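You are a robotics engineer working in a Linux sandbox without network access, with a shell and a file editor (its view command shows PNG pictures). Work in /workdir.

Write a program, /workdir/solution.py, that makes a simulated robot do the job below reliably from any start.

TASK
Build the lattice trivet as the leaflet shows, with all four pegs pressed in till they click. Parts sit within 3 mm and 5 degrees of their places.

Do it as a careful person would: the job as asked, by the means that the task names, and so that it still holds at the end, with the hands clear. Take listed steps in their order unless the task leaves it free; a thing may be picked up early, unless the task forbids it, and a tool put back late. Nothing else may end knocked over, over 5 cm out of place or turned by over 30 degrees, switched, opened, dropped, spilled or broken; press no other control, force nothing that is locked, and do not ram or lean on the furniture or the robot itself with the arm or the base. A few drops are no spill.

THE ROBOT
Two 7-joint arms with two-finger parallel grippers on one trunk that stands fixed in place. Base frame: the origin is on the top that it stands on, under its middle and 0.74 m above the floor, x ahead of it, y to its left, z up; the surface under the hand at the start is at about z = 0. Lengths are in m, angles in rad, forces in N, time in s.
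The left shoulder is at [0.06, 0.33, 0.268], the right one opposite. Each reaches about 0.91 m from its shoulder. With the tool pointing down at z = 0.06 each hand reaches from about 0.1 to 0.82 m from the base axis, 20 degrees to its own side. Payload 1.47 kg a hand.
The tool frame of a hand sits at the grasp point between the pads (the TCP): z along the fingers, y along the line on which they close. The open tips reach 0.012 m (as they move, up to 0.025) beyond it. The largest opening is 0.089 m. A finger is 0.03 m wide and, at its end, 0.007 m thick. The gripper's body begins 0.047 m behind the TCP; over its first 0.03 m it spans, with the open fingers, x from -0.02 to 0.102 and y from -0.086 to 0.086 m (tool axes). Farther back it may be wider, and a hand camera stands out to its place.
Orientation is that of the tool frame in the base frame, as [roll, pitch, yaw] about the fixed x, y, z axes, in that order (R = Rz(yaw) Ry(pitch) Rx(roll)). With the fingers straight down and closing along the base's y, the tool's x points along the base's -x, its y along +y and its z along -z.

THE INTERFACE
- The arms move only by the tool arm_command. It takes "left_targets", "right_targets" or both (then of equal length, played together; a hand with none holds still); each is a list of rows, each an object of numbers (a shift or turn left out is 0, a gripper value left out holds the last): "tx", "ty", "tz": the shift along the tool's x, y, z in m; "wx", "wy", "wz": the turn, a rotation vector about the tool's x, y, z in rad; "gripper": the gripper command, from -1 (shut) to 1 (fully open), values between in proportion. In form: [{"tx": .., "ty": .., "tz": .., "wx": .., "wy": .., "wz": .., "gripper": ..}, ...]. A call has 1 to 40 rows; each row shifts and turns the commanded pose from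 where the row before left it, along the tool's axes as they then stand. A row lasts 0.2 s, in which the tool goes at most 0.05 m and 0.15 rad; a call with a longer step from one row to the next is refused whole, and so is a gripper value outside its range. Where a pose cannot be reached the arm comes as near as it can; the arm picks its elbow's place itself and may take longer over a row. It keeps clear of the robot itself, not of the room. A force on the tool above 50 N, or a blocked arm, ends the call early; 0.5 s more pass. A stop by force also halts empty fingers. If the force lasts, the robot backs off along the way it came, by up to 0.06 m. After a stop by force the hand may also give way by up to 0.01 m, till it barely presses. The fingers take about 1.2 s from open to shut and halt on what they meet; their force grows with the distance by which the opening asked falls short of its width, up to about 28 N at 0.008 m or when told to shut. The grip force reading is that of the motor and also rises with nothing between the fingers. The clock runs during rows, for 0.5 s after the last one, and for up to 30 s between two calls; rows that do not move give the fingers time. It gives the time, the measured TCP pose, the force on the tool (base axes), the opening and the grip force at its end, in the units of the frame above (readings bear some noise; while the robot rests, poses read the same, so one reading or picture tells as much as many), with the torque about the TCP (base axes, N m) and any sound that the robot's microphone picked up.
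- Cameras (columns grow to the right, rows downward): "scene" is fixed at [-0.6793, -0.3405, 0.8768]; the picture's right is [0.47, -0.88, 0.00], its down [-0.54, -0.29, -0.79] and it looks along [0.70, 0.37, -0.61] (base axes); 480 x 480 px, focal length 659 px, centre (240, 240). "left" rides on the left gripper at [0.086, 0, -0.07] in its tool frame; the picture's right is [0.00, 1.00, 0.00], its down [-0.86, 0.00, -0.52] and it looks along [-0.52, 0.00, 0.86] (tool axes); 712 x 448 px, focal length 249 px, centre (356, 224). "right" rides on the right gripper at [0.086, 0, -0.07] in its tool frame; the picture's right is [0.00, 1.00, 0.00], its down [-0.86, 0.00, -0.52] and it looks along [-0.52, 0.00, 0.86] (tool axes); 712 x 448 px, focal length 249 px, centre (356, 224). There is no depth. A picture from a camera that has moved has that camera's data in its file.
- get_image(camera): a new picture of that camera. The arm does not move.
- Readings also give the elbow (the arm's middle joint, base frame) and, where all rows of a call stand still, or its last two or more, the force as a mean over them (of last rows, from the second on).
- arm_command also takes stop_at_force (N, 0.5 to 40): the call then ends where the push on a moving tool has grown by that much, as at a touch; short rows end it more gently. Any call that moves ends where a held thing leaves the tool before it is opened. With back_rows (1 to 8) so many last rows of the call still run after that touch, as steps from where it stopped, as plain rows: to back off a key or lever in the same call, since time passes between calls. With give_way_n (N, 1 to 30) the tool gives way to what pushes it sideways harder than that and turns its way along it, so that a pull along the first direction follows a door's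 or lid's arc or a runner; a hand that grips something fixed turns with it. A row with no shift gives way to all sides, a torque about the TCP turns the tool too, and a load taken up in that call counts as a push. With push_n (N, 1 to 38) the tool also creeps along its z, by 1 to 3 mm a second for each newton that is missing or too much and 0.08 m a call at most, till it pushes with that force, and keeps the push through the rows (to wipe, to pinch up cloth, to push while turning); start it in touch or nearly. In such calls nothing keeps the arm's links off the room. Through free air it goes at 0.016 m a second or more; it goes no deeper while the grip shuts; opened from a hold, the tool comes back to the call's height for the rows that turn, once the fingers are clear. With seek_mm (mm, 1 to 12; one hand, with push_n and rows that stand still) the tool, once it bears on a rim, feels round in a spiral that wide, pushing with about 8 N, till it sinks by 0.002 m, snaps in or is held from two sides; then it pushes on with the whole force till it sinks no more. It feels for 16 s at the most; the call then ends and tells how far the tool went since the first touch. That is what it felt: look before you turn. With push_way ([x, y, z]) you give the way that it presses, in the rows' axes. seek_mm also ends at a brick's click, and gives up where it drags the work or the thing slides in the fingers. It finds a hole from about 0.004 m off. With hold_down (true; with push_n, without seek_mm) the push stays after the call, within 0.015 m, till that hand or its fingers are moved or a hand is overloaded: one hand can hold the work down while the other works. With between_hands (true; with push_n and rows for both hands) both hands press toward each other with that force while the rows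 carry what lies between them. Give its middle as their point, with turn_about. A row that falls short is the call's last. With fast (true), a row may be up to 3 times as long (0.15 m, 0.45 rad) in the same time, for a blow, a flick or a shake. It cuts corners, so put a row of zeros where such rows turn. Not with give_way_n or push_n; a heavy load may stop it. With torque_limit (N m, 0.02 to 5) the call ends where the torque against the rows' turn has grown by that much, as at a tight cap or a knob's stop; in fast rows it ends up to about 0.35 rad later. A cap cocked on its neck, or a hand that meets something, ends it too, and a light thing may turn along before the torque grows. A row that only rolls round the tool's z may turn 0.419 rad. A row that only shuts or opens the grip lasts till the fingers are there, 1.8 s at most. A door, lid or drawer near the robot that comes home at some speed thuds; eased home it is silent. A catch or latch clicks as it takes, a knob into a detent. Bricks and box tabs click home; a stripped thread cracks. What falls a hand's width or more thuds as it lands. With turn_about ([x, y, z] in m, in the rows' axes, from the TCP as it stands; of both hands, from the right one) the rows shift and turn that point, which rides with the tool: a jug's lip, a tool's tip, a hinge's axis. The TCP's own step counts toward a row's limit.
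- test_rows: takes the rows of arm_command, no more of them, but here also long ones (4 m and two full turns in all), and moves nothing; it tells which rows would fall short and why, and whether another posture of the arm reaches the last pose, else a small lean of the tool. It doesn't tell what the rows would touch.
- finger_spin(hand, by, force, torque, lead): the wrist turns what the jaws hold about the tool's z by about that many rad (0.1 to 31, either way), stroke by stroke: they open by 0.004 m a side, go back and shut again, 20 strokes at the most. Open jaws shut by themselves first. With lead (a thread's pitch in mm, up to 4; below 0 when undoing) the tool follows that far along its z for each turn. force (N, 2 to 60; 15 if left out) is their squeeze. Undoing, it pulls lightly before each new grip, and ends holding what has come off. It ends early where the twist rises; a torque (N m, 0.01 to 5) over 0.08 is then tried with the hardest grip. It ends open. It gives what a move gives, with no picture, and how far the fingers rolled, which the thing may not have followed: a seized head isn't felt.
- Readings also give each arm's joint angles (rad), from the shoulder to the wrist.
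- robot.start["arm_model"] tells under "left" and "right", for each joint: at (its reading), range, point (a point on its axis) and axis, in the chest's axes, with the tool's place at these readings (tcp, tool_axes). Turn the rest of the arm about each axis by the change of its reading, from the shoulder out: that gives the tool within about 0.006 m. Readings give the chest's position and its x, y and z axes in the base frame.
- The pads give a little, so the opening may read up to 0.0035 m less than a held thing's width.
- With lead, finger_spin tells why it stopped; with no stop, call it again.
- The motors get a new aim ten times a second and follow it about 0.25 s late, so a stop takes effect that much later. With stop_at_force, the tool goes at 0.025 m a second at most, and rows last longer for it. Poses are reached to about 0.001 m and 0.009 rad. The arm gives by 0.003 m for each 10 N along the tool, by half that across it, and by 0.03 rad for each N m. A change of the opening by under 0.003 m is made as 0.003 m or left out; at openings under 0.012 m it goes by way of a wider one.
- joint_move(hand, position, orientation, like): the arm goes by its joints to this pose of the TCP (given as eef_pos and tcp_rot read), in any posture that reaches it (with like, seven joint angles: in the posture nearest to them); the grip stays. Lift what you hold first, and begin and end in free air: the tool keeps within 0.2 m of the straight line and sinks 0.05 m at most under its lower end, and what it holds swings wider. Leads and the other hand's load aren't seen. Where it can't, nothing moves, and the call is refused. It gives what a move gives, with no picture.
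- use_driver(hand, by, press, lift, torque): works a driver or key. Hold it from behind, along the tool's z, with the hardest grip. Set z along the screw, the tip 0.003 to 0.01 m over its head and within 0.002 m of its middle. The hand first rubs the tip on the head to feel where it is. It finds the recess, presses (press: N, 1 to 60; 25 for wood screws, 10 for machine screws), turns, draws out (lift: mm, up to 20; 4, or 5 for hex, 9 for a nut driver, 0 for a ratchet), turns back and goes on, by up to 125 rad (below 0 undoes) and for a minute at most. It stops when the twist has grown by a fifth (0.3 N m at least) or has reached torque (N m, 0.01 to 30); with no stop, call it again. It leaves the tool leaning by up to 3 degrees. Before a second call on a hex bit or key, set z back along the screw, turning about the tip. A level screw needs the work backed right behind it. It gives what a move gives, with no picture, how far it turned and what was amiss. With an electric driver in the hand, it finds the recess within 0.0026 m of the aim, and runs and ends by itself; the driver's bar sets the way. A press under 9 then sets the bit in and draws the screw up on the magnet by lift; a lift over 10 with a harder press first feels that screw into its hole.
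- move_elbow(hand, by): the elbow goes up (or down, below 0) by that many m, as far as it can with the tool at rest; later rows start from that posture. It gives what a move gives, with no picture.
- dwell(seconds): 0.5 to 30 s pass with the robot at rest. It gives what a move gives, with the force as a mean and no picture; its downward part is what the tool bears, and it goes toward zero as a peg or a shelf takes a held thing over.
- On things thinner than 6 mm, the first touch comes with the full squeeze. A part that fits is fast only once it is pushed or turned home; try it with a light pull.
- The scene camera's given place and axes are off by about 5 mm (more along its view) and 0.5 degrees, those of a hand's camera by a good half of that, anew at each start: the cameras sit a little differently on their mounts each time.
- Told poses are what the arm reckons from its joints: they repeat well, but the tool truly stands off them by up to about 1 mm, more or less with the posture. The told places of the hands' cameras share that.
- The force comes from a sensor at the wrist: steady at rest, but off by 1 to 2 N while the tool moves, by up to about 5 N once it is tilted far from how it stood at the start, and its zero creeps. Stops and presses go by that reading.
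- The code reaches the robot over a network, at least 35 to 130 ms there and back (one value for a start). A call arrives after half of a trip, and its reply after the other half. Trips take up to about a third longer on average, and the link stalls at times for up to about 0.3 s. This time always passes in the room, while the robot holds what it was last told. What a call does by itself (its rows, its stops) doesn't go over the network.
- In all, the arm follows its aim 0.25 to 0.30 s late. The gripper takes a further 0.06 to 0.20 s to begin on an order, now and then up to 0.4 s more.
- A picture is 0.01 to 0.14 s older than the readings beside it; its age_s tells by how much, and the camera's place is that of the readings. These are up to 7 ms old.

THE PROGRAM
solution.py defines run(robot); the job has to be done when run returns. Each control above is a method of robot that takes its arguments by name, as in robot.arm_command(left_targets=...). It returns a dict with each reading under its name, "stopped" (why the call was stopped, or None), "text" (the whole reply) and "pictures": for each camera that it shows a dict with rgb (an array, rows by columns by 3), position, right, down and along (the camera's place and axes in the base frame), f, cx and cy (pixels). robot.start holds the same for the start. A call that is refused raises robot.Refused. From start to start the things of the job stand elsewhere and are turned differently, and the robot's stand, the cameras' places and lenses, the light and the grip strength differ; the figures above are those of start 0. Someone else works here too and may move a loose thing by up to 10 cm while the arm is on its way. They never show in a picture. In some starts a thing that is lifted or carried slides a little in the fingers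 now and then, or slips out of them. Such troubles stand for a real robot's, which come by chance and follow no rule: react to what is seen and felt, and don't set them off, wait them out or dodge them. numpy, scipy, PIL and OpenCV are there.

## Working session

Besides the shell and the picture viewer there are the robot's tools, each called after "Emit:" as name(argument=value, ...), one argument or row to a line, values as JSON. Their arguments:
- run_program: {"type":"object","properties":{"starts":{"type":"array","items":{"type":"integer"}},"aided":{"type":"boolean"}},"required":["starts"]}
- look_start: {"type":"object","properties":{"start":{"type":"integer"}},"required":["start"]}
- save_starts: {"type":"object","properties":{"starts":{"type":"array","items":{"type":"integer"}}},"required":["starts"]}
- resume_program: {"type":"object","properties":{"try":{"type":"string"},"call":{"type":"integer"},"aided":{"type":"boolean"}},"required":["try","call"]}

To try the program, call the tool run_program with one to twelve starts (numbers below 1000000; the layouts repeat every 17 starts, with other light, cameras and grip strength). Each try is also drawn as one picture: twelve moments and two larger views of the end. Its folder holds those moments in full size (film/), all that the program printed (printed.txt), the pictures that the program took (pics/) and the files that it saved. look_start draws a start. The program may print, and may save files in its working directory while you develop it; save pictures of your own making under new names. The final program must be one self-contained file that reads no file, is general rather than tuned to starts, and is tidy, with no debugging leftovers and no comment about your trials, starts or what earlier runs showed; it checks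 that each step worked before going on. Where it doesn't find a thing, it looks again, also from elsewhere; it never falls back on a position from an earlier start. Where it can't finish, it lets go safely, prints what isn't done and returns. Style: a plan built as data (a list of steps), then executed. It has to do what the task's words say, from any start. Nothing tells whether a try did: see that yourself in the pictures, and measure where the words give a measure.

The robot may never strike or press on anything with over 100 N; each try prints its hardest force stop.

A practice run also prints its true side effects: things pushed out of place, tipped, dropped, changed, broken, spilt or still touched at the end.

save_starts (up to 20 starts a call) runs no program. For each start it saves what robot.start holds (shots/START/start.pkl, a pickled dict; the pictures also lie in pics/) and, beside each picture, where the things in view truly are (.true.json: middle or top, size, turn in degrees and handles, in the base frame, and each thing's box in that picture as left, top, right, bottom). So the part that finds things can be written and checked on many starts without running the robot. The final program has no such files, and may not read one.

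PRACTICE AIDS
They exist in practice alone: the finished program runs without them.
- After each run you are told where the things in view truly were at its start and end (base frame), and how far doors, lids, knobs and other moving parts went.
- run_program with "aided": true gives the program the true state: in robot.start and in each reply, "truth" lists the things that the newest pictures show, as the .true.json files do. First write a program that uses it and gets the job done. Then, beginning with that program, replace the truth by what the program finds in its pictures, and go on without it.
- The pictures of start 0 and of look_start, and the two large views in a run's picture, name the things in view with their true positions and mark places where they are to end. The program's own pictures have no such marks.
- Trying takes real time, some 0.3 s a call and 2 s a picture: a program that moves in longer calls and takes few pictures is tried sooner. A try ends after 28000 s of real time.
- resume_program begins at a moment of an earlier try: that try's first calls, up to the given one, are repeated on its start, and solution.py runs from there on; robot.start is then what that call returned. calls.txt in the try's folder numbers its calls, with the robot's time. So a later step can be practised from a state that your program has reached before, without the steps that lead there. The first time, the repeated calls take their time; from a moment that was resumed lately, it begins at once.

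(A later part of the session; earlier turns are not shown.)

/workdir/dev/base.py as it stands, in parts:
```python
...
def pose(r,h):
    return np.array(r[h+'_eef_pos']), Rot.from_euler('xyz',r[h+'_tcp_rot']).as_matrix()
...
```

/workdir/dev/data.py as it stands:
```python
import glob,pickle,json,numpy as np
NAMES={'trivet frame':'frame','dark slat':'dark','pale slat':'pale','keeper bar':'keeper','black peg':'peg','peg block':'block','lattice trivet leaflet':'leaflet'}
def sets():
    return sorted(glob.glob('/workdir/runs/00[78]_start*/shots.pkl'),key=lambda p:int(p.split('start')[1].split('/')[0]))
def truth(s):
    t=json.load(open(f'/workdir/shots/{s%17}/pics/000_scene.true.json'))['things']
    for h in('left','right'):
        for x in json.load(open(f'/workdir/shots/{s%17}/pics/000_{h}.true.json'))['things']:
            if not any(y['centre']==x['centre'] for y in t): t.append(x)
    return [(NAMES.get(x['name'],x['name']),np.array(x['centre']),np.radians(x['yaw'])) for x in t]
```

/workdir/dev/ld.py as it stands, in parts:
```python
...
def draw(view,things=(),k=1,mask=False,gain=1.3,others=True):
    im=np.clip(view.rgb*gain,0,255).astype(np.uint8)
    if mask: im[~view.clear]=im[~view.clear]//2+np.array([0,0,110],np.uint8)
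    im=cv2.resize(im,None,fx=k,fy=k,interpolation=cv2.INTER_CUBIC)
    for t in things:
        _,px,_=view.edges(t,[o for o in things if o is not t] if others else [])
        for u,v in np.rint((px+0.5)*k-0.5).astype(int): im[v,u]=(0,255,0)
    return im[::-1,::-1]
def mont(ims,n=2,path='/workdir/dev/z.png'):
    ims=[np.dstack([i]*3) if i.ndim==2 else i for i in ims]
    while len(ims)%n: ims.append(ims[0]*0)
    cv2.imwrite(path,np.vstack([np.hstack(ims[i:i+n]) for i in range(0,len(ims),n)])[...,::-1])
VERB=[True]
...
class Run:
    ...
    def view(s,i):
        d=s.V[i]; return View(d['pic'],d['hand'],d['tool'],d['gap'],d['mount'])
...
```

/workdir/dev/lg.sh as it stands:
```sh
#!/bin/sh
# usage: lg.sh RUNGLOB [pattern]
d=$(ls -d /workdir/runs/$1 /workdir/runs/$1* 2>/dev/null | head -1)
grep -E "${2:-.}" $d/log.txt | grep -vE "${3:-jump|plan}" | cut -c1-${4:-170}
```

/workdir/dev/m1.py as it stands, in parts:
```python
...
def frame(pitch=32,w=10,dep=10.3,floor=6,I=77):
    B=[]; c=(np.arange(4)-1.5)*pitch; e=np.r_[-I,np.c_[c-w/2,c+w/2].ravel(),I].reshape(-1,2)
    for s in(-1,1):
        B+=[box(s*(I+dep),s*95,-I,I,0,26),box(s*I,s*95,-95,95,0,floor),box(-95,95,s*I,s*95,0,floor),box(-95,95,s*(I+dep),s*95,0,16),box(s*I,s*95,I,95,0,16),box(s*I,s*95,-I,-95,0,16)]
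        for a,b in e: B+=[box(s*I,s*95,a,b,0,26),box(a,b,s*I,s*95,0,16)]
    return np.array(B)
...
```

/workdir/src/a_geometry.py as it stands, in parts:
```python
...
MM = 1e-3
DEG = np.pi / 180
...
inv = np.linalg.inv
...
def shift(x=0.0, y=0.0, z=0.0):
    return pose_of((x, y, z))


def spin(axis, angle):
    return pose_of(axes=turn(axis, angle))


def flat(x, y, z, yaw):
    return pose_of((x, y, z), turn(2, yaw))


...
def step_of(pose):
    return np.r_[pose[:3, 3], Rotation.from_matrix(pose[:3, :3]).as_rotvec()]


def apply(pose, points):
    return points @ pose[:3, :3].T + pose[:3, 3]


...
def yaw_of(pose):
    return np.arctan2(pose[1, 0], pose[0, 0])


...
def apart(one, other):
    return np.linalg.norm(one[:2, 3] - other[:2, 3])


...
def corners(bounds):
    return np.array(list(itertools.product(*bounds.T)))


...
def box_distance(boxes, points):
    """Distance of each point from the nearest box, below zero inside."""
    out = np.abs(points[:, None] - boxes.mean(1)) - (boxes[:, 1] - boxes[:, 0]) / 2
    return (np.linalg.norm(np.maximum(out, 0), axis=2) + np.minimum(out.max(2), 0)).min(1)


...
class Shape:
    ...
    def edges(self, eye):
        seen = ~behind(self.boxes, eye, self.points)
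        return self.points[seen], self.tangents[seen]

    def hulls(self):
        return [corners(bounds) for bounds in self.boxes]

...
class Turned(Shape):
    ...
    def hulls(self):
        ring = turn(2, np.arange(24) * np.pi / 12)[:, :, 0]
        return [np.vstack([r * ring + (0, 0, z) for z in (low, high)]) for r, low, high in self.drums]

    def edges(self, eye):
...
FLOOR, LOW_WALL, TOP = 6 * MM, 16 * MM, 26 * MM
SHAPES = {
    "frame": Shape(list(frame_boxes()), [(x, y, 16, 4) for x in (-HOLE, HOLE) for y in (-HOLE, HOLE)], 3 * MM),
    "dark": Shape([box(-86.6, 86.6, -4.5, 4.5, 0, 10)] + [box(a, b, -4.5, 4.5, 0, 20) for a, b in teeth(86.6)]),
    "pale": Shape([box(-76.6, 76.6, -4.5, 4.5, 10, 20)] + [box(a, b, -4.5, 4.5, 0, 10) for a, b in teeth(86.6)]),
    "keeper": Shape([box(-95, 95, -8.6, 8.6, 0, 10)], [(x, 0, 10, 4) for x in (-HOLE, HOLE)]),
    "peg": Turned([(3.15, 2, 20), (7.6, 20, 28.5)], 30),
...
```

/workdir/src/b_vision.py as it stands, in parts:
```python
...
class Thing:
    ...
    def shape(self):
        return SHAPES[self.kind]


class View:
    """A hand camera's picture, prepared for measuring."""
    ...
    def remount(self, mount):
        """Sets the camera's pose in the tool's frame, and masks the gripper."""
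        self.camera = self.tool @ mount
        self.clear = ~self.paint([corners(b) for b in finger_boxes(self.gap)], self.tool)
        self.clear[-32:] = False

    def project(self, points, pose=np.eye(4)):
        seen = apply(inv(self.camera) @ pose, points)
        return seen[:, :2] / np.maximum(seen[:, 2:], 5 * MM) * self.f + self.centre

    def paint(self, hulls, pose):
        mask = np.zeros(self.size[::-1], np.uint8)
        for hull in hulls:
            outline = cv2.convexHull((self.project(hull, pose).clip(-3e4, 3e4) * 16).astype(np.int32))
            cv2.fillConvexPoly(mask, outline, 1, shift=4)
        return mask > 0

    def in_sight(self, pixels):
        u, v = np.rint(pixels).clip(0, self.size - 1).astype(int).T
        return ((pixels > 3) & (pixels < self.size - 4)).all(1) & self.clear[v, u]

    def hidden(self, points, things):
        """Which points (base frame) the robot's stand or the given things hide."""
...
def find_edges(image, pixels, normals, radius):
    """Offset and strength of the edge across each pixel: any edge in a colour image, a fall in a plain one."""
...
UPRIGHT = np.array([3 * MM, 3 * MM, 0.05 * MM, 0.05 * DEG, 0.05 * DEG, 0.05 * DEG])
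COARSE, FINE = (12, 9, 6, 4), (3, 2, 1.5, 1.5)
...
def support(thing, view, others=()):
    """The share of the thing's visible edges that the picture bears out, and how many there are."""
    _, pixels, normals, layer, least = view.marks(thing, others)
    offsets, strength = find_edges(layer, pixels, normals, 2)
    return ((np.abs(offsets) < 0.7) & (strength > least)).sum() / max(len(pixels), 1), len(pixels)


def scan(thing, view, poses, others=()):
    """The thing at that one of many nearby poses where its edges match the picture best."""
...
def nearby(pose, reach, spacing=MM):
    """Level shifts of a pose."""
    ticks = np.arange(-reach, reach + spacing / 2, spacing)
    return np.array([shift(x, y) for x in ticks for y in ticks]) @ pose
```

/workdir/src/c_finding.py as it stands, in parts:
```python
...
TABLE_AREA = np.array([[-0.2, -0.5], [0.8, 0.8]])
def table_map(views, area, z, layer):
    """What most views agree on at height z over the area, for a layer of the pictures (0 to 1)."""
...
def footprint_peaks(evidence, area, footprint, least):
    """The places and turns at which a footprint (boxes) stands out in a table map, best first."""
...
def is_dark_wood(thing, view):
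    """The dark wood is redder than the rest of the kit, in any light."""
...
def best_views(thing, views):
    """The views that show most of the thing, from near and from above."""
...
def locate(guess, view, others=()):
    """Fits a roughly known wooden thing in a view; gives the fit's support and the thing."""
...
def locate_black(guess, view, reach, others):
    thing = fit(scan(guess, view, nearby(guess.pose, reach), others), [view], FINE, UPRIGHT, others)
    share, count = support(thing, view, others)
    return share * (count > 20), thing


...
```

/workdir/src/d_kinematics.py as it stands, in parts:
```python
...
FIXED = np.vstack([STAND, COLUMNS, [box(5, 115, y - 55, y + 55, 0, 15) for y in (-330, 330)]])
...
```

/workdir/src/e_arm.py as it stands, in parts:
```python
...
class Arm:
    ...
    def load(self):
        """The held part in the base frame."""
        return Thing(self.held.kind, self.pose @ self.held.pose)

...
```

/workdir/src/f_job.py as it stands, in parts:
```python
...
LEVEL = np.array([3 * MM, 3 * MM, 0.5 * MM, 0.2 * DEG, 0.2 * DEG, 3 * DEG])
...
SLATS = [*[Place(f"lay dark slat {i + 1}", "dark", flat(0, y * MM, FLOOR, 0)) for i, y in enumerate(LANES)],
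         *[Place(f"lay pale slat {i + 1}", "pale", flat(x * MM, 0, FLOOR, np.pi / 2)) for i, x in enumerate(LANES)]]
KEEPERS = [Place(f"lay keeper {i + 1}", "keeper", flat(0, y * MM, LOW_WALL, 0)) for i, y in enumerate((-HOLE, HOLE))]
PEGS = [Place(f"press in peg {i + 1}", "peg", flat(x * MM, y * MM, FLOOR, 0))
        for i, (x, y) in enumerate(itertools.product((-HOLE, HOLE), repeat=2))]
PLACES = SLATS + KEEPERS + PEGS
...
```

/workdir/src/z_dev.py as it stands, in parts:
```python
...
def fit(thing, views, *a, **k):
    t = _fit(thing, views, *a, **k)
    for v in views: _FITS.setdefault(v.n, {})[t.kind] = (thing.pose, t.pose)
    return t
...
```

View /workdir/dev/z.png

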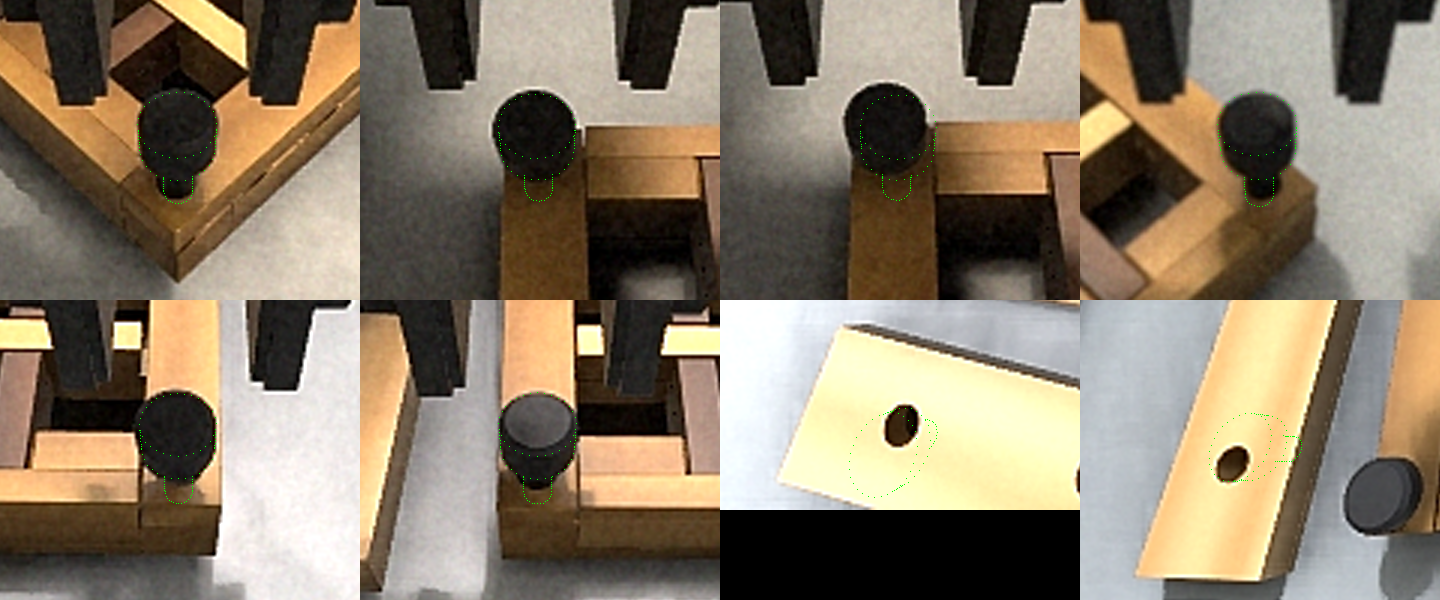

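```bash
cd /workdir/dev; cat > w2.py <<'E'
from ld import *
VERB[0]=False
import re,collections
NAMES=dict(dark='dark slat', pale='pale slat', keeper='keeper bar', peg='black peg')
def cases():
  for d in sorted(glob.glob('/workdir/runs/027*')):
    R=Run(d.split('/')[-1]+'' if not d.endswith('start1') else '027_start1/')
    ids=sorted({int(m.group(1))-1 for l in open(d+'/log.txt') for m in [re.match(r'\[(\d+)\|\d+\] in place',l)] if m})
    for i in ids:
        T=R.V[i]['truth']; 
        fr=R.F.get(i,{}).get('frame')
        tf=[t for t in T if t['name']=='trivet frame']
        if fr is None or not tf: continue
        v=R.view(i); frame=Thing('frame',fr[1])
        if np.linalg.norm(frame.pose[:2,3]-tf[0]['centre'][:2])>0.004: continue
        present={}
        for p in PLACES:
            c=apply(frame.pose@p.pose,SHAPES[p.kind].bounds.mean(0))
            for t in T:
                if t['name']==NAMES[p.kind] and np.linalg.norm((np.array(t['centre'])-c)[:2])<0.007 and abs(t['centre'][2]-c[2])<(0.02 if p.kind=='peg' else 0.004): present[p]=p.pose@shift(z=t['centre'][2]-c[2])
        yield d[-7:],i,v,frame,present
if __name__=='__main__':
  pickle.dump([(a,i,v.rgb,v.f,v.centre,v.hand,v.tool,v.gap,inv(v.tool)@v.camera,f.pose,{p.name:q for p,q in pr.items()}) for a,i,v,f,pr in cases()],open('inplace.pkl','wb'))
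E
python w2.py; python - <<'E'
import pickle; C=pickle.load(open('/workdir/dev/inplace.pkl','rb')); print(len(C), [(c[0],c[1],len(c[-1])) for c in C[::8]])
E
cd /workdir; cat runs/027*/log.txt | grep 'in place' | awk '{k=$4 $5; if($4=="press")k="peg"; v=($4=="press")?$8:(($5=="keeper")?$7:$8); b=int(v*10); h[k" "b]++} END{for(x in h)print x,h[x]}' | sort | tr '\n' ';'
```

```text
laydark 1 2;laydark 5 2;laydark 6 30;laydark 7 49;laydark 8 31;laydark 9 1;laykeeper 3 2;laykeeper 4 7;laykeeper 5 7;laykeeper 6 5;laykeeper 7 20;laykeeper 8 6;laykeeper 9 5;laypale 1 1;laypale 10 4;laypale 2 12;laypale 3 6;laypale 6 8;laypale 7 26;laypale 8 28;laypale 9 26;peg 0 5;peg 1 20;peg 10 3;peg 2 22;peg 3 7;peg 4 5;peg 5 3;peg 6 7;peg 7 21;peg 8 22;peg 9 26;Traceback (most recent call last):
  File "/workdir/dev/w2.py", line 23, in <module>
    pickle.dump([(a,i,v.rgb,v.f,v.centre,v.hand,v.tool,v.gap,inv(v.tool)@v.camera,f.pose,{p.name:q for p,q in pr.items()}) for a,i,v,f,pr in cases()],open('inplace.pkl','wb'))
                                                                                                                                             ~~~~~^^
  File "/workdir/dev/w2.py", line 7, in cases
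    R=Run(d.split('/')[-1]+'' if not d.endswith('start1') else '027_start1/')
  File "/workdir/dev/ld.py", line 27, in __init__
    d=sorted(glob.glob(f'/workdir/runs/{d}*'))[0]; s.V,s.F=pickle.load(open(d+'/views.pkl','rb'))
                                                                       ~~~~^^^^^^^^^^^^^^^^^^^^^
NotADirectoryError: [Errno 20] Not a directory: '/workdir/runs/027_start1/calls.txt/views.pkl'
Traceback (most recent call last):
  File "<stdin>", line 1, in <module>
FileNotFoundError: [Errno 2] No such file or directory: '/workdir/dev/inplace.pkl'
```

```bash
cd /workdir/dev; sed -i "s|R=Run(d.split.*|R=Run(d.split('/')[-1])|" w2.py; python w2.py; cat > w3.py <<'E'
from ld import *
VERB[0]=False
C=pickle.load(open('inplace.pkl','rb')); print(len(C))
res={}
for a,i,rgb,f,centre,hand,tool,gap,mount,F,pr in C:
    v=View(dict(rgb=rgb,f=f,cx=centre[0]+.5,cy=centre[1]+.5),hand,tool,gap,mount)
    frame=Thing('frame',F)
    for p in KEEPERS+PEGS:
        others=[frame]+[Thing(q.kind,F@pr[q.name]) for q in PLACES if q.name in pr and q is not p]
        part=Thing(p.kind,F@p.pose)
        if p.kind=='peg':
            if support(part,v,others)[1]<20: continue
            starts=np.array([pose@shift(z=z*MM) for z in range(18) for pose in nearby(part.pose,2*MM)])
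            one=fit(scan(part,v,starts,others),[v],FINE,UPRIGHT,others)
            mask=v.paint(one.shape.hulls()[1:],one.pose)&v.paint(frame.shape.hulls(),frame.pose)&v.clear
            res.setdefault((p.kind,p.name in pr),[]).append((support(one,v,others)[0],1-v.wood[mask].mean() if mask.any() else -1,mask.sum(),(one.pose[2,3]-(F@pr.get(p.name,p.pose))[2,3])*1e3))
        else:
            starts=np.array([pose @ spin(2, yaw * DEG) for yaw in np.arange(-5, 5.1, 0.5) for pose in nearby(part.pose, 9 * MM)])
            if support(part,v,others)[1]<60: continue
            one=fit(scan(part,v,starts,others),[v],FINE,LEVEL/3,others)
            pts,pix,nor=v.edges(frame,others[1:]); hid=v.hidden(apply(frame.pose,pts),[one])&(box_distance(one.shape.boxes,apply(inv(one.pose)@F,pts))<2*MM)
            o,s=find_edges(v.image,pix[hid],nor[hid],2)
            res.setdefault((p.kind,p.name in pr),[]).append((support(one,v,others)[0],((abs(o)<.7)&(s>4)).mean(),hid.sum(),(one.pose[2,3]-(F@pr.get(p.name,p.pose))[2,3])*1e3))
for k,r in sorted(res.items()):
    r=np.array(r); print(k,len(r)); print(np.nanpercentile(r,(0,2,10,50,90,98,100),axis=0).T)
pickle.dump(res,open('w3.pkl','wb'))
E
time python w3.py 2>&1 | tail -30
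```

```text
125
('keeper', False) 121
[[  0.32   0.38   0.42   0.51   0.64   0.67   0.7 ]
 [  0.64   0.65   0.69   0.79   0.93   1.     1.  ]
 [ 17.    19.    25.    84.   135.   157.8  201.  ]
 [ -0.24  -0.22  -0.18  -0.06   0.02   0.04   0.05]]
('keeper', True) 125
[[  0.43   0.47   0.61   0.73   0.87   0.93   0.94]
 [  0.01   0.01   0.04   0.14   0.49   0.7    0.81]
 [ 18.    27.92  55.4  114.   183.6  208.   251.  ]
 [ -2.28  -1.41  -0.95  -0.16   0.63   0.9    1.55]]
('peg', False) 217
[[   0.      0.02    0.06    0.14    0.27    0.39    0.43]
 [  -1.     -1.     -1.      0.01    0.21    0.81    1.  ]
 [   0.      0.      0.    777.   1160.   1481.   1547.  ]
 [  -0.01   -0.01   -0.      0.01   15.     17.     17.  ]]
('peg', True) 122
[[  0.09   0.21   0.5    0.87   0.98   1.     1.  ]
 [ -1.    -1.    -1.     0.28   0.76   0.85   1.  ]
 [  0.     0.     0.    95.   631.   676.16 707.  ]
 [-14.33 -13.66  -6.22   0.16   1.99   3.06   4.04]]
real	1m26.197s
user	2m24.089s
sys	0m2.690s
```

```bash
cd /workdir/dev; cat > w4.py <<'E'
from ld import *
VERB[0]=False
C=pickle.load(open('inplace.pkl','rb'))
res={}; ims=[]
def covered(part,v,others):
    hits=[]
    for o in others:
        pts,pix,nor=v.edges(o,[t for t in others if t is not o]); pts=apply(o.pose,pts)
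        hid=v.hidden(pts,[part])
        of,s=find_edges(v.image,pix[hid],nor[hid],2); hits+=list((abs(of)<.7)&(s>4))
    return (np.mean(hits) if hits else np.nan),len(hits)
for a,i,rgb,f,centre,hand,tool,gap,mount,F,pr in C:
    v=View(dict(rgb=rgb,f=f,cx=centre[0]+.5,cy=centre[1]+.5),hand,tool,gap,mount)
    frame=Thing('frame',F)
    for p in PEGS:
        if not all(k.name in pr for k in KEEPERS): continue
        others=[frame]+[Thing(q.kind,F@pr[q.name]) for q in PLACES if q.name in pr and q is not p]
        part=Thing(p.kind,F@p.pose)
        if support(part,v,others)[1]<35: continue
        starts=np.array([pose@shift(z=z*MM) for z in range(18) for pose in nearby(part.pose,2*MM)])
        one=fit(scan(part,v,starts,others),[v],FINE,UPRIGHT,others)
        s=support(one,v,others)[0]
        h=locate_black(Thing('hole',part.pose@shift(z=TOP-FLOOR)),v,4*MM,[])[0]
        res.setdefault((p.kind,p.name in pr),[]).append((s,*covered(one,v,others),h,(one.pose[2,3]-(F@pr.get(p.name,p.pose))[2,3])*1e3))
        if p.name in pr and s<0.55:
            c=v.project(np.array([[0,0,0.025]]),one.pose)[0]
            im=draw(v,[one],k=2,gain=1.6); H,W=im.shape[:2]; x,y=W-int(c[0]*2),H-int(c[1]*2)
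            im=np.pad(im,((200,200),(200,200),(0,0))); ims.append(im[y+110:y+290,x+110:x+290]); print(a,i,np.round(res[p.kind,True][-1],2))
for k,r in sorted(res.items()):
    r=np.array(r); print(k,len(r)); print(np.nanpercentile(r,(0,2,10,50,90,98,100),axis=0).T)
mont(ims,7)
E
time python w4.py 2>&1 | tail -40; python - <<'E'
import pickle,numpy as np
r=pickle.load(open('/workdir/dev/w3.pkl','rb'))
for k in (False,True):
    a=np.array(r['keeper',k]); print(np.percentile(a[:,0]-a[:,1],(0,2,5,10,50,90,98,100)).round(2))
E
```

```text
_start0 85 [ 0.14  0.14 22.    0.62 -7.06]
_start1 117 [ 0.5   0.3  10.    0.78 -6.23]
_start1 122 [ 0.38  0.45 11.    0.81 -6.44]
_start1 127 [ 0.36  0.39 18.    0.81 -7.99]
_start1 128 [ 0.33  0.56 18.    0.84 -9.03]
start11 73 [ 0.38  0.2  10.    0.78 -7.09]
start11 83 [  0.19   0.44  25.     0.75 -13.63]
start11 83 [ 0.51  0.11  9.    0.78 -6.11]
start11 84 [ 0.51  0.06 17.    0.22 -4.91]
start11 99 [  0.3    0.4   20.     0.78 -11.97]
start11 100 [  0.32   0.68  19.     0.75 -12.28]
start11 112 [  0.25   0.35  31.     0.56 -14.33]
start11 136 [  0.29   0.39  31.     0.59 -13.68]
('peg', False) 20
[[ 0.01  0.02  0.07  0.12  0.23  0.29  0.3 ]
 [ 0.16  0.16  0.17  0.69  0.96  1.    1.  ]
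 [ 6.    6.76  9.8  24.   30.1  34.1  36.  ]
 [ 0.59  0.71  0.93  1.    1.    1.    1.  ]
 [-0.01 -0.01 -0.    0.   14.2  16.62 17.  ]]
('peg', True) 114
[[  0.14   0.26   0.51   0.86   0.98   1.     1.  ]
 [  0.     0.     0.     0.1    0.39   0.57   1.  ]
 [  2.     3.26   7.3   20.    30.    34.7   37.  ]
 [  0.16   0.19   0.25   0.47   0.78   0.84   1.  ]
 [-14.33 -13.28  -5.75   0.24   2.01   3.11   4.04]]
[-0.59 -0.51 -0.47 -0.41 -0.25 -0.15 -0.1  -0.02]
[-0.2  -0.12  0.1   0.25  0.58  0.75  0.81  0.83]
real	0m15.376s
user	0m15.194s
sys	0m0.210s
```

View /workdir/dev/z.png

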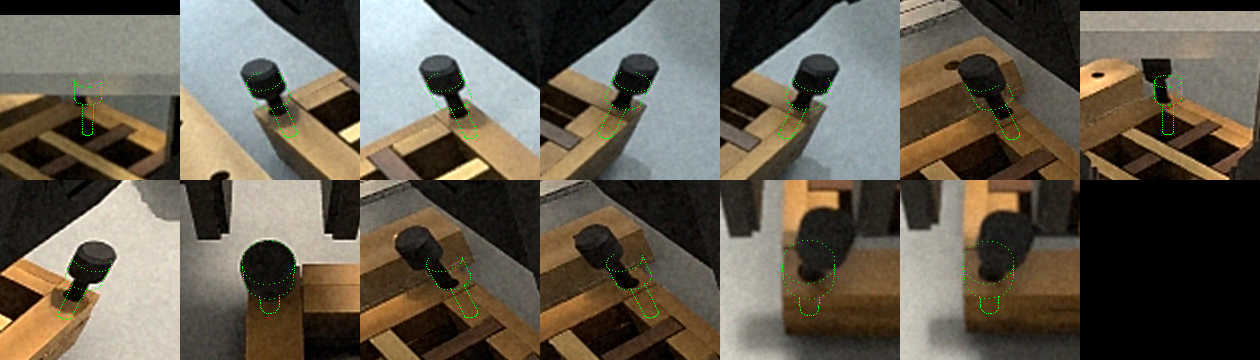

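```bash
cd /workdir; grep -h refind runs/027*/log.txt | cut -c1-110 | awk '{ if ($NF+0>100 || $NF+0<-100 || 1) print }' | head -60
```

```text
[95|704] refind 0.7925 [-0.53 -0.61 -0.36  1.73  2.67  1.06]
[72|446] refind 0.8653 [ 0.75 -0.18  0.24 -5.18  0.14  2.12]
[75|455] refind 0.7975 [-0.93 -0.03 -1.05  0.69  3.92 -2.7 ]
[90|537] refind 0.8423 [ 1.19 -0.52  0.83 -0.8  -2.27  2.09]
[93|547] refind 0.8779 [-0.99  0.55 -0.15  6.34  3.37 -0.88]
[134|865] refind 0.7593 [ 0.55 -0.86  0.46  7.12 -2.2  -0.93]
[92|657] refind 0.7834 [    0.39    -0.71    -2.39    -9.22    -1.25 -1568.68]
[95|666] refind 0.7247 [   -1.08     0.04     1.62    -4.14     2.59 -1571.25]
[109|759] refind 0.787 [   -0.35     0.82     0.21     1.87     2.98 -1571.17]
[112|768] refind 0.7294 [    1.51    -0.77     0.64     4.26    -3.14 -1571.81]
[120|800] refind 0.7795 [   -1.25    -1.03    -0.41    -0.86    -4.53 -1570.61]
[123|809] refind 0.7955 [   -0.3     -0.37     0.68    -3.25     4.16 -1570.47]
[133|854] refind 0.7748 [   -1.35     0.14    -1.42     4.95    -2.5  -1572.71]
[136|863] refind 0.7234 [    1.25     0.35     1.67     1.03    -4.11 -1572.29]
[57|434] refind 0.7963 [-0.58  0.07 -1.    2.9  -0.25 -1.21]
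[60|443] refind 0.8751 [-1.77  0.74  0.98  3.79  3.9   6.83]
[83|619] refind 0.8815 [  3.65   2.81  -4.09  -7.15 -13.46  -5.03]
[86|628] refind 0.879 [-2.68 -2.48  4.04 10.24 10.97  7.94]
[93|665] refind 0.8838 [ 2.7   1.81 -3.46 -7.06 -8.3  -8.85]
[96|674] refind 0.8514 [-2.45 -1.97  3.42  6.09  9.13  8.02]
[101|713] refind 0.8456 [-2.1   1.86  0.36 -5.96  6.46  3.51]
[104|722] refind 0.7956 [ 1.21 -1.93  0.35 -1.53 -0.16 -9.43]
[123|784] refind 0.8367 [-1.09  1.5  -0.55  1.83  0.23  8.05]
[126|793] refind 0.8169 [ 1.22 -1.7   0.59 -2.96 -3.31 -6.25]
[48|276] refind 0.9008 [ 0.51  0.65 -1.28  4.42 -5.19 10.68]
[51|285] refind 0.8559 [-1.01 -0.1   0.87 -3.27 -0.32 -0.24]
[70|347] refind 0.9056 [ 0.44  0.43 -0.84  3.96  1.15 -1.15]
[73|356] refind 0.853 [-0.59 -0.81  0.69 -4.48 -0.49  1.03]
[65|480] refind 0.9396 [ 4.35  2.39 -1.12  0.   -4.37 -3.16]
[72|512] refind 0.905 [-3.43 -3.37  1.05 -1.71  0.83 -0.26]
[75|521] refind 0.857 [-0.69  1.16  0.24 -2.3   1.67  1.18]
[82|553] refind 0.9144 [ 0.21 -0.66 -0.39  2.65  1.49 -1.14]
[85|562] refind 0.7703 [-0.21  1.27  0.11 -0.76  0.65  0.52]
[130|909] refind 0.7663 [-0.16  0.68 -0.05 -3.86  0.95 -1.3 ]
[50|283] refind 0.9343 [ -2.2    0.22  -0.34   1.01   1.46 -14.44]
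[53|292] refind 0.8605 [ 1.47  0.46  0.43  1.85 -1.65 -1.77]
[83|508] refind 0.8377 [ -0.9    1.68  -0.56  -1.38   2.68 -18.42]
[86|517] refind 0.7561 [ 1.68 -0.63  0.91 -1.14 -1.99 -1.02]
[105|613] refind 0.8813 [ 0.15  0.1  -0.15  0.94  1.01  0.41]
[112|645] refind 0.8268 [ -1.11   0.08  -0.01  -4.12   3.49 -15.71]
[115|654] refind 0.7387 [ 1.81  0.25  0.39 -1.35 -1.97 -0.57]
```

```bash
cd /workdir/dev; cat > w5.py <<'E'
from ld import *
VERB[0]=False
C=pickle.load(open('inplace.pkl','rb'))
res={}
def covered(part,v,others):
    hits=[]
    for o in others:
        pts,pix,nor=v.edges(o,[t for t in others if t is not o]); pts=apply(o.pose,pts)
        hid=v.hidden(pts,[part])
        of,s=find_edges(v.image,pix[hid],nor[hid],2); hits+=list((abs(of)<.7)&(s>4))
    return (np.mean(hits) if hits else 0),len(hits)
for a,i,rgb,f,centre,hand,tool,gap,mount,F,pr in C[::2]+C[1::2]:
    v=View(dict(rgb=rgb,f=f,cx=centre[0]+.5,cy=centre[1]+.5),hand,tool,gap,mount)
    frame=Thing('frame',F)
    for p in PLACES:
        if p.kind=='peg' and not all(k.name in pr for k in KEEPERS): continue
        if p.kind!='peg' and np.random.rand()<0.6: continue
        if p.kind=='pale' and not all(k.name in pr for k in SLATS[:4]): continue
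        others=[frame]+[Thing(q.kind,F@pr[q.name]) for q in PLACES if q.name in pr and q is not p]
        part=Thing(p.kind,F@p.pose)
        pts=part.shape.points[::7]
        if (v.in_sight(v.project(pts,part.pose))&~v.hidden(apply(part.pose,pts),())).mean()<0.8: continue
        ray=v.camera[:3,3]-part.pose[:3,3]
        if ray[2]<0.75*np.linalg.norm(ray): continue
        if p.kind=='peg': starts=np.array([pose@shift(z=z*MM) for z in np.arange(0,18,.5) for pose in nearby(part.pose,2*MM)])
        elif p.kind=='keeper': starts=np.array([pose @ spin(2, yaw * DEG) for yaw in np.arange(-5, 5.1, 0.5) for pose in nearby(part.pose, 9 * MM)])
        else: starts=part.pose[None]
        one=fit(scan(part,v,starts,others),[v],FINE,LEVEL/3,others)
        s=support(one,v,others)[0]; c,n=covered(one,v,others)
        res.setdefault((p.kind,p.name in pr),[]).append((s,c,s-c,s-.5*c,(one.pose[2,3]-(F@pr.get(p.name,p.pose))[2,3])*1e3))
for k,r in sorted(res.items()):
    r=np.array(r); print(k,len(r)); print(np.nanpercentile(r,(0,5,50,95,100),axis=0).T[[0,1,3,4]])
E
time python w5.py 2>&1 | tail -42
```

```text
('dark', False) 2
[[ 0.14  0.15  0.15  0.15  0.15]
 [ 0.71  0.72  0.76  0.81  0.81]
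 [-0.25 -0.25 -0.23 -0.21 -0.21]
 [ 0.01  0.01  0.04  0.07  0.08]]
('dark', True) 62
[[ 0.48  0.54  0.7   0.87  0.91]
 [ 0.    0.03  0.11  0.53  0.62]
 [ 0.43  0.46  0.59  0.78  0.84]
 [-0.72 -0.44  0.22  0.82  1.08]]
('keeper', False) 12
[[ 0.38  0.41  0.46  0.53  0.55]
 [ 0.69  0.69  0.76  0.8   0.81]
 [-0.01  0.02  0.09  0.15  0.16]
 [-0.13 -0.13 -0.1  -0.05 -0.03]]
('keeper', True) 10
[[ 0.69  0.69  0.85  0.93  0.94]
 [ 0.04  0.06  0.14  0.33  0.46]
 [ 0.62  0.62  0.78  0.85  0.86]
 [-0.4  -0.36  0.38  0.84  0.87]]
('pale', False) 18
[[ 0.16  0.16  0.22  0.32  0.33]
 [ 0.27  0.32  0.55  0.7   0.75]
 [-0.22 -0.17 -0.02  0.06  0.07]
 [-0.02 -0.02  0.01  0.09  0.1 ]]
('pale', True) 33
[[ 0.67  0.69  0.92  0.98  1.  ]
 [ 0.    0.02  0.1   0.16  0.18]
 [ 0.59  0.63  0.86  0.92  0.96]
 [-0.41 -0.33  0.22  0.74  0.93]]
('peg', False) 5
[[ 0.    0.01  0.09  0.17  0.19]
 [ 0.06  0.07  0.33  0.52  0.52]
 [-0.2  -0.19 -0.14  0.12  0.13]
 [ 0.    0.    1.5  17.3  17.5 ]]
('peg', True) 57
[[  0.24   0.62   0.84   1.     1.  ]
 [  0.     0.     0.04   0.34   0.44]
 [  0.05   0.51   0.82   0.95   0.96]
 [-14.33  -4.91   0.2    2.92   4.01]]
real	0m23.300s
user	0m28.732s
sys	0m0.564s
```

```bash
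cd /workdir; sh dev/lg.sh 027_start1 'found|room|TROUBLE|plan pale|STEP (make|rec|lay pale slat [34])' zzz 150 | head -40; echo; sh dev/lg.sh 027_start12 'found|room|TROUBLE|plan|STEP|no way|cannot|!' zzz 170 | head -70
```

```text
[14|64] found True {'pale': 1}
[17|73] found True {'pale': 1}
[20|83] found True {'pale': 1}
[23|94] found True {'pale': 1}
[26|104] found True {'pale': 1}
[26|104] STEP make room for the slats
[26|104] room [0.08] [ -7.98 -30.6    0.18   0.21   0.75 139.62]
[48|283] plan pale [(0.2, 'r', 0, False), (0.2, 'r', 0, False), (0.4, 'r', 0, False), (0.6, 'l', 0, False)]
[53|323] plan pale [(0.4, 'r', 0, False), (0.8, 'l', 0, False), (1.5, 'r', 0, False), (1.6, 'r', -32, False)]
[58|367] STEP lay pale slat 3
[58|367] plan pale [(2.8, 'r', -32, False), (2.9, 'r', 0, False), (2.9, 'r', 0, False), (3.3, 'r', 32, False)]
[63|406] STEP make room for the pegs
[63|406] room [0.04] [149.73  -9.06   0.22   0.     0.     0.  ]
[65|424] STEP lay pale slat 4
[65|424] plan pale []
[65|424] TROUBLE no hand can carry the part
[65|424] STEP recover0
[75|455] found True {'pale': 1}
[78|464] found True {}
[78|464] STEP make room for the slats
[78|464] room [0.] []
[78|464] STEP make room for the pegs
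[78|464] room [0.] []
[78|464] STEP lay pale slat 4
[78|464] plan pale [(0.4, 'l', 0, False), (0.6, 'l', 0, False), (1.0, 'r', 0, False), (1.1, 'r', 0, False)]
[83|512] TROUBLE the part does not sit in its place
[83|512] STEP recover1
[93|547] found True {}

[0|0] STEP ready the hands
[0|2] STEP find the frame
[0|3] no way left 8.869 [0.4  0.42 0.36]
[2|12] STEP calibrate the left hand
[6|35] STEP calibrate the right hand
[10|58] STEP find the parts
[13|67] found True {'dark': 1}
[16|76] found True {'dark': 1}
[19|87] found True {}
[19|87] STEP make room for the slats
[19|87] room [0.18] [ -9.91 -20.04   0.03  -0.    -0.     0.  ]
[21|103] STEP lay dark slat 1
[21|103] plan dark [(1.1, 'r', 0, False), (1.4, 'r', 0, False), (1.7, 'l', 0, False), (1.7, 'l', 0, False)]
[21|108] cannot right
[21|110] cannot right
[26|154] STEP lay dark slat 2
[26|154] plan dark [(1.1, 'r', 0, False), (1.4, 'r', 0, False), (1.8, 'r', -32, False), (2.3, 'r', 32, False)]
[26|158] cannot right
[26|160] cannot right
[26|164] refused it found no way there; nothing moved
[26|164] cannot right
[26|167] refused it found no way there; nothing moved
[26|167] cannot right
[26|168] cannot right
[33|231] STEP lay dark slat 3
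[33|231] plan dark [(3.8, 'l', -32, False), (4.2, 'l', -32, False), (4.4, 'l', 32, False), (4.5, 'l', -62, True)]
[33|235] refused it found no way there; nothing moved
[33|235] cannot left
[33|238] refused it found no way there; nothing moved
[33|238] cannot left
[33|241] refused it found no way there; nothing moved
[33|241] cannot left
[36|266] plan dark [(0.8, 'r', 0, False), (0.9, 'r', 0, False), (1.7, 'l', -32, False), (1.7, 'l', 0, False)]
[41|311] STEP lay dark slat 4
[41|311] plan dark [(5.0, 'l', -62, True), (5.4, 'l', -32, False), (5.5, 'l', 62, True), (6.0, 'l', 32, False)]
[44|338] plan dark [(0.8, 'r', 0, False), (0.9, 'r', 0, False), (1.8, 'r', -32, False), (1.9, 'r', -32, False)]
[46|359] refused it found no way there; nothing moved
[46|361] refused it found no way there; nothing moved
[47|371] plan dark [(1.3, 'r', -32, False), (1.4, 'r', -32, False), (1.8, 'r', 0, False), (1.8, 'r', 32, False)]
[51|412] TROUBLE the right arm fell short
[51|412] STEP recover0
[55|426] no way left 8.869 [0.4  0.42 0.36]
[60|443] found True {}
[60|443] STEP make room for the slats
[60|443] room [0.13] []
[60|443] STEP lay dark slat 4
[60|448] refused it found no way there; nothing moved
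[60|450] refused it found no way there; nothing moved
[61|465] STEP lay pale slat 1
[61|465] plan pale [(0.2, 'l', 0, False), (0.3, 'l', 0, False), (0.3, 'l', 0, False), (0.7, 'r', 0, False)]
[66|504] STEP lay pale slat 2
[66|504] plan pale [(0.6, 'l', 0, False), (0.7, 'l', 0, False), (0.8, 'r', 0, False), (0.9, 'r', 0, False)]
[71|543] STEP lay pale slat 3
[71|543] plan pale [(0.9, 'r', 0, False), (1.6, 'r', 0, False), (1.6, 'l', 0, False), (1.6, 'l', -32, False)]
[76|585] STEP make room for the pegs
[76|585] room [0.13] []
[76|585] STEP lay pale slat 4
[76|585] plan pale [(1.0, 'r', 0, False), (1.5, 'r', 0, False), (2.0, 'r', -32, False), (2.5, 'r', 32, False)]
[77|595] TROUBLE the fingers met something beside the part
[77|595] STEP recover1
[81|611] no way left 8.869 [0.4  0.42 0.36]
[86|628] found True {}
[86|628] STEP make room for the slats
[86|628] room [0.13] []
[86|628] STEP make room for the pegs
[86|628] room [0.13] []
[86|628] STEP lay pale slat 4
[86|628] plan pale [(1.3, 'r', 0, False), (1.8, 'r', 0, False), (2.3, 'r', -32, False), (2.5, 'l', -32, False)]
[87|641] TROUBLE the fingers met something beside the part
[87|641] STEP recover2
```

```bash
cd /workdir/dev; cat > top.py <<'E'
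from ld import *
VERB[0]=False
NAMES={'dark slat':'dark','pale slat':'pale','keeper bar':'keeper','black peg':'peg','trivet frame':'frame'}
def plan_pic(truth,found=(),k=1100,x0=-0.15,y0=-0.25,w=.7,h=.85):
    im=np.full((int(w*k),int(h*k),3),235,np.uint8)
    P=lambda p:np.c_[(y0+h-p[:,1])*k,(x0+w-p[:,0])*k].astype(np.int32)
    for b in FIXED[[0,1,-1,-2]]: cv2.fillConvexPoly(im,cv2.convexHull(P(corners(b))),(120,120,120))
    for t in truth:
        kind=NAMES.get(t['name'],'block' if 'block' in t['name'] else None)
        if not kind: continue
        pose=flat(*t['centre'][:2],0,t['yaw']*DEG)
        col=dict(dark=(110,60,40),pale=(230,200,120),keeper=(200,140,60),peg=(0,0,0),frame=(210,170,130),block=(170,170,110))[kind]
        b=SHAPES[kind].bounds
        if kind=='frame': cv2.polylines(im,[cv2.convexHull(P(apply(pose,corners(b))))],True,col,6)
        else: cv2.fillConvexPoly(im,cv2.convexHull(P(apply(pose,corners(b)))),col)
    for t in found: cv2.polylines(im,[cv2.convexHull(P(apply(t.pose,corners(t.shape.bounds))))],True,(0,0,255),1)
    return im
def alltruth(R,a,b):
    out=[]
    for i in range(b-1,a-1,-1):
        for t in R.V[i]['truth'] or []:
            if not any(o['name']==t['name'] and np.linalg.norm(np.array(o['centre'])-t['centre'])<0.008 for o in out): out.append(t)
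    return out
if __name__=='__main__':
    ims=[]
    for arg in sys.argv[1:]:
        run,step,a,b=arg.split(':'); R=Run(run); S=pickle.load(open(f'/workdir/runs/{run}/states.pkl','rb'))[step]
        ims.append(cv2.resize(plan_pic(alltruth(R,int(a),int(b)),[Thing(*t) for t in S['loose']+[S['frame']]]),None,fx=.5,fy=.5,interpolation=cv2.INTER_AREA))
    mont(ims,min(3,len(ims)))
E
python top.py "027_start1:make room for the slats:0:26" "027_start12:make room for the slats:0:19" "027_start12:recover1:77:86"
```

```text
(no output)
```

View /workdir/dev/z.png

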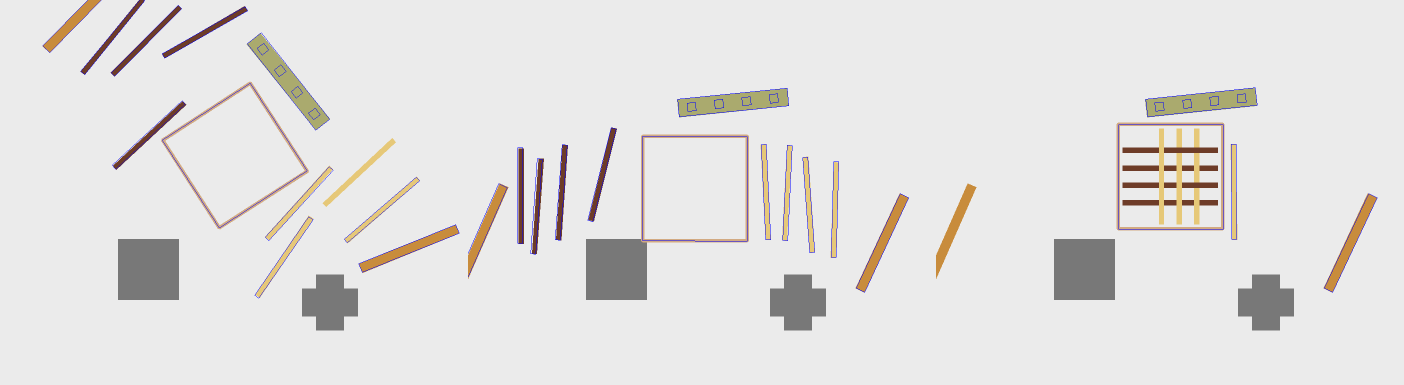

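```bash
cd /workdir/dev; cat > w6.py <<'E'
from top import *
R=Run('027_start1'); S=pickle.load(open('/workdir/runs/027_start1/states.pkl','rb'))['make room for the slats']
views=[R.view(i) for i in range(26)]
for v in views: v.remount(S['arms'][v.hand][1])
views=[v for i,v in enumerate(views) if v.gap>0.01]
T=[t for t in alltruth(R,0,26) if t['name']=='pale slat']; L=[Thing(*t) for t in S['loose']]
t=[t for t in T if min(np.linalg.norm(l.pose[:2,3]-t['centre'][:2]) for l in L)>0.01][0]; print(t['centre'],t['yaw'])
g=Thing('pale',flat(*t['centre'][:2],0,t['yaw']*DEG))
ev=table_map(views,TABLE_AREA,9*MM,lambda v:v.wood)
for s,p in footprint_peaks(ev,TABLE_AREA,SHAPES['pale'].boxes,0.2)[:24]:
    if apart(p,g.pose)<0.06: print('peak',s,p[:2,3],yaw_of(p)/DEG)
ims=[]
for v in best_views(g,views)[:4]:
    sh,th=locate(g,v); print(v.hand,v.camera[:3,3],is_dark_wood(g,v),sh,step_of(inv(g.pose)@th.pose)*1e3)
    ims.append(draw(v,[th],gain=1))
mont([cv2.resize(i,None,fx=.7,fy=.7) for i in ims[:2]]+[cv2.resize((np.dstack([ev]*3)[::-1,::-1].transpose(1,0,2)*255).astype(np.uint8),(498,314))],3)
E
python w6.py
```

```text
[0.236, -0.053, 0.01] -47.0
peak 0.9265471 [ 0.23 -0.05] 132.0
right [ 0.29 -0.02  0.43] False 0.5808383233532934 [-0.47  0.44 -0.45 -2.08 -0.05  1.11]
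right [0.25 0.04 0.43] False 0.6279761904761905 [-1.86  0.62 -0.36 -1.96  0.11 -1.3 ]
right [0.18 0.04 0.43] False 0.9594202898550724 [-0.81  0.12 -0.3  -3.15  0.35 -1.1 ]
right [ 0.37 -0.08  0.45] False 0.6080691642651297 [ 1.42  0.9  -0.5  -1.57 -0.31  3.89]
```

View /workdir/dev/z.png

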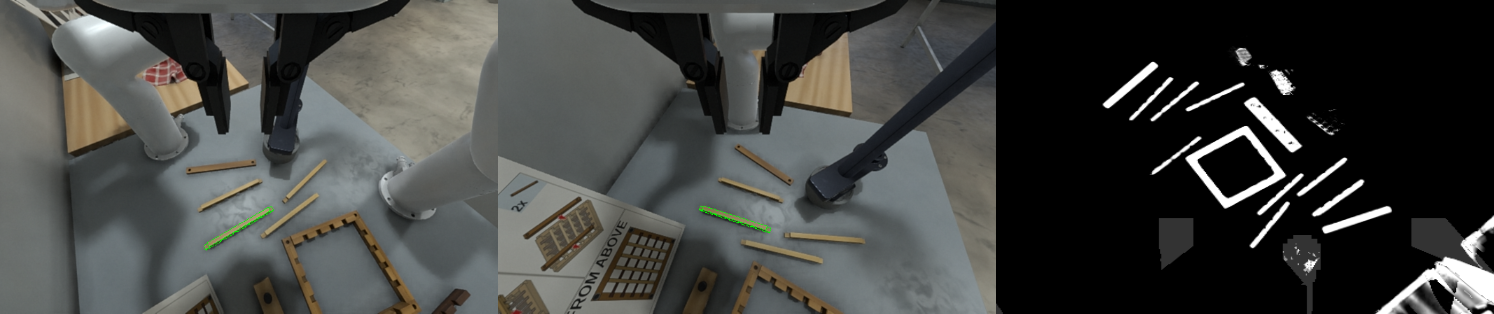

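```bash
cd /workdir/dev; cat > w7.py <<'E'
from ld import *
ims=[]
for run,ids in (('027_start14',(46,48,49,50)),('027_start7',(80,82,83,84))):
    R=Run(run); S=pickle.load(open(f'/workdir/runs/{run}/states.pkl','rb'))
    for i in ids:
        v=R.view(i); f=[t for t in R.V[i]['truth'] if t['name']=='trivet frame'][0]
        c=v.project(np.array([f['centre']]))[0]; im=draw(v,(),gain=1.3); H,W=im.shape[:2]; x,y=W-int(c[0]),H-int(c[1])
        im=np.pad(im,((200,200),(200,200),(0,0))); ims.append(im[y+50:y+350,x+20:x+380])
mont(ims,4)
E
python w7.py
```

```text
(no output)
```

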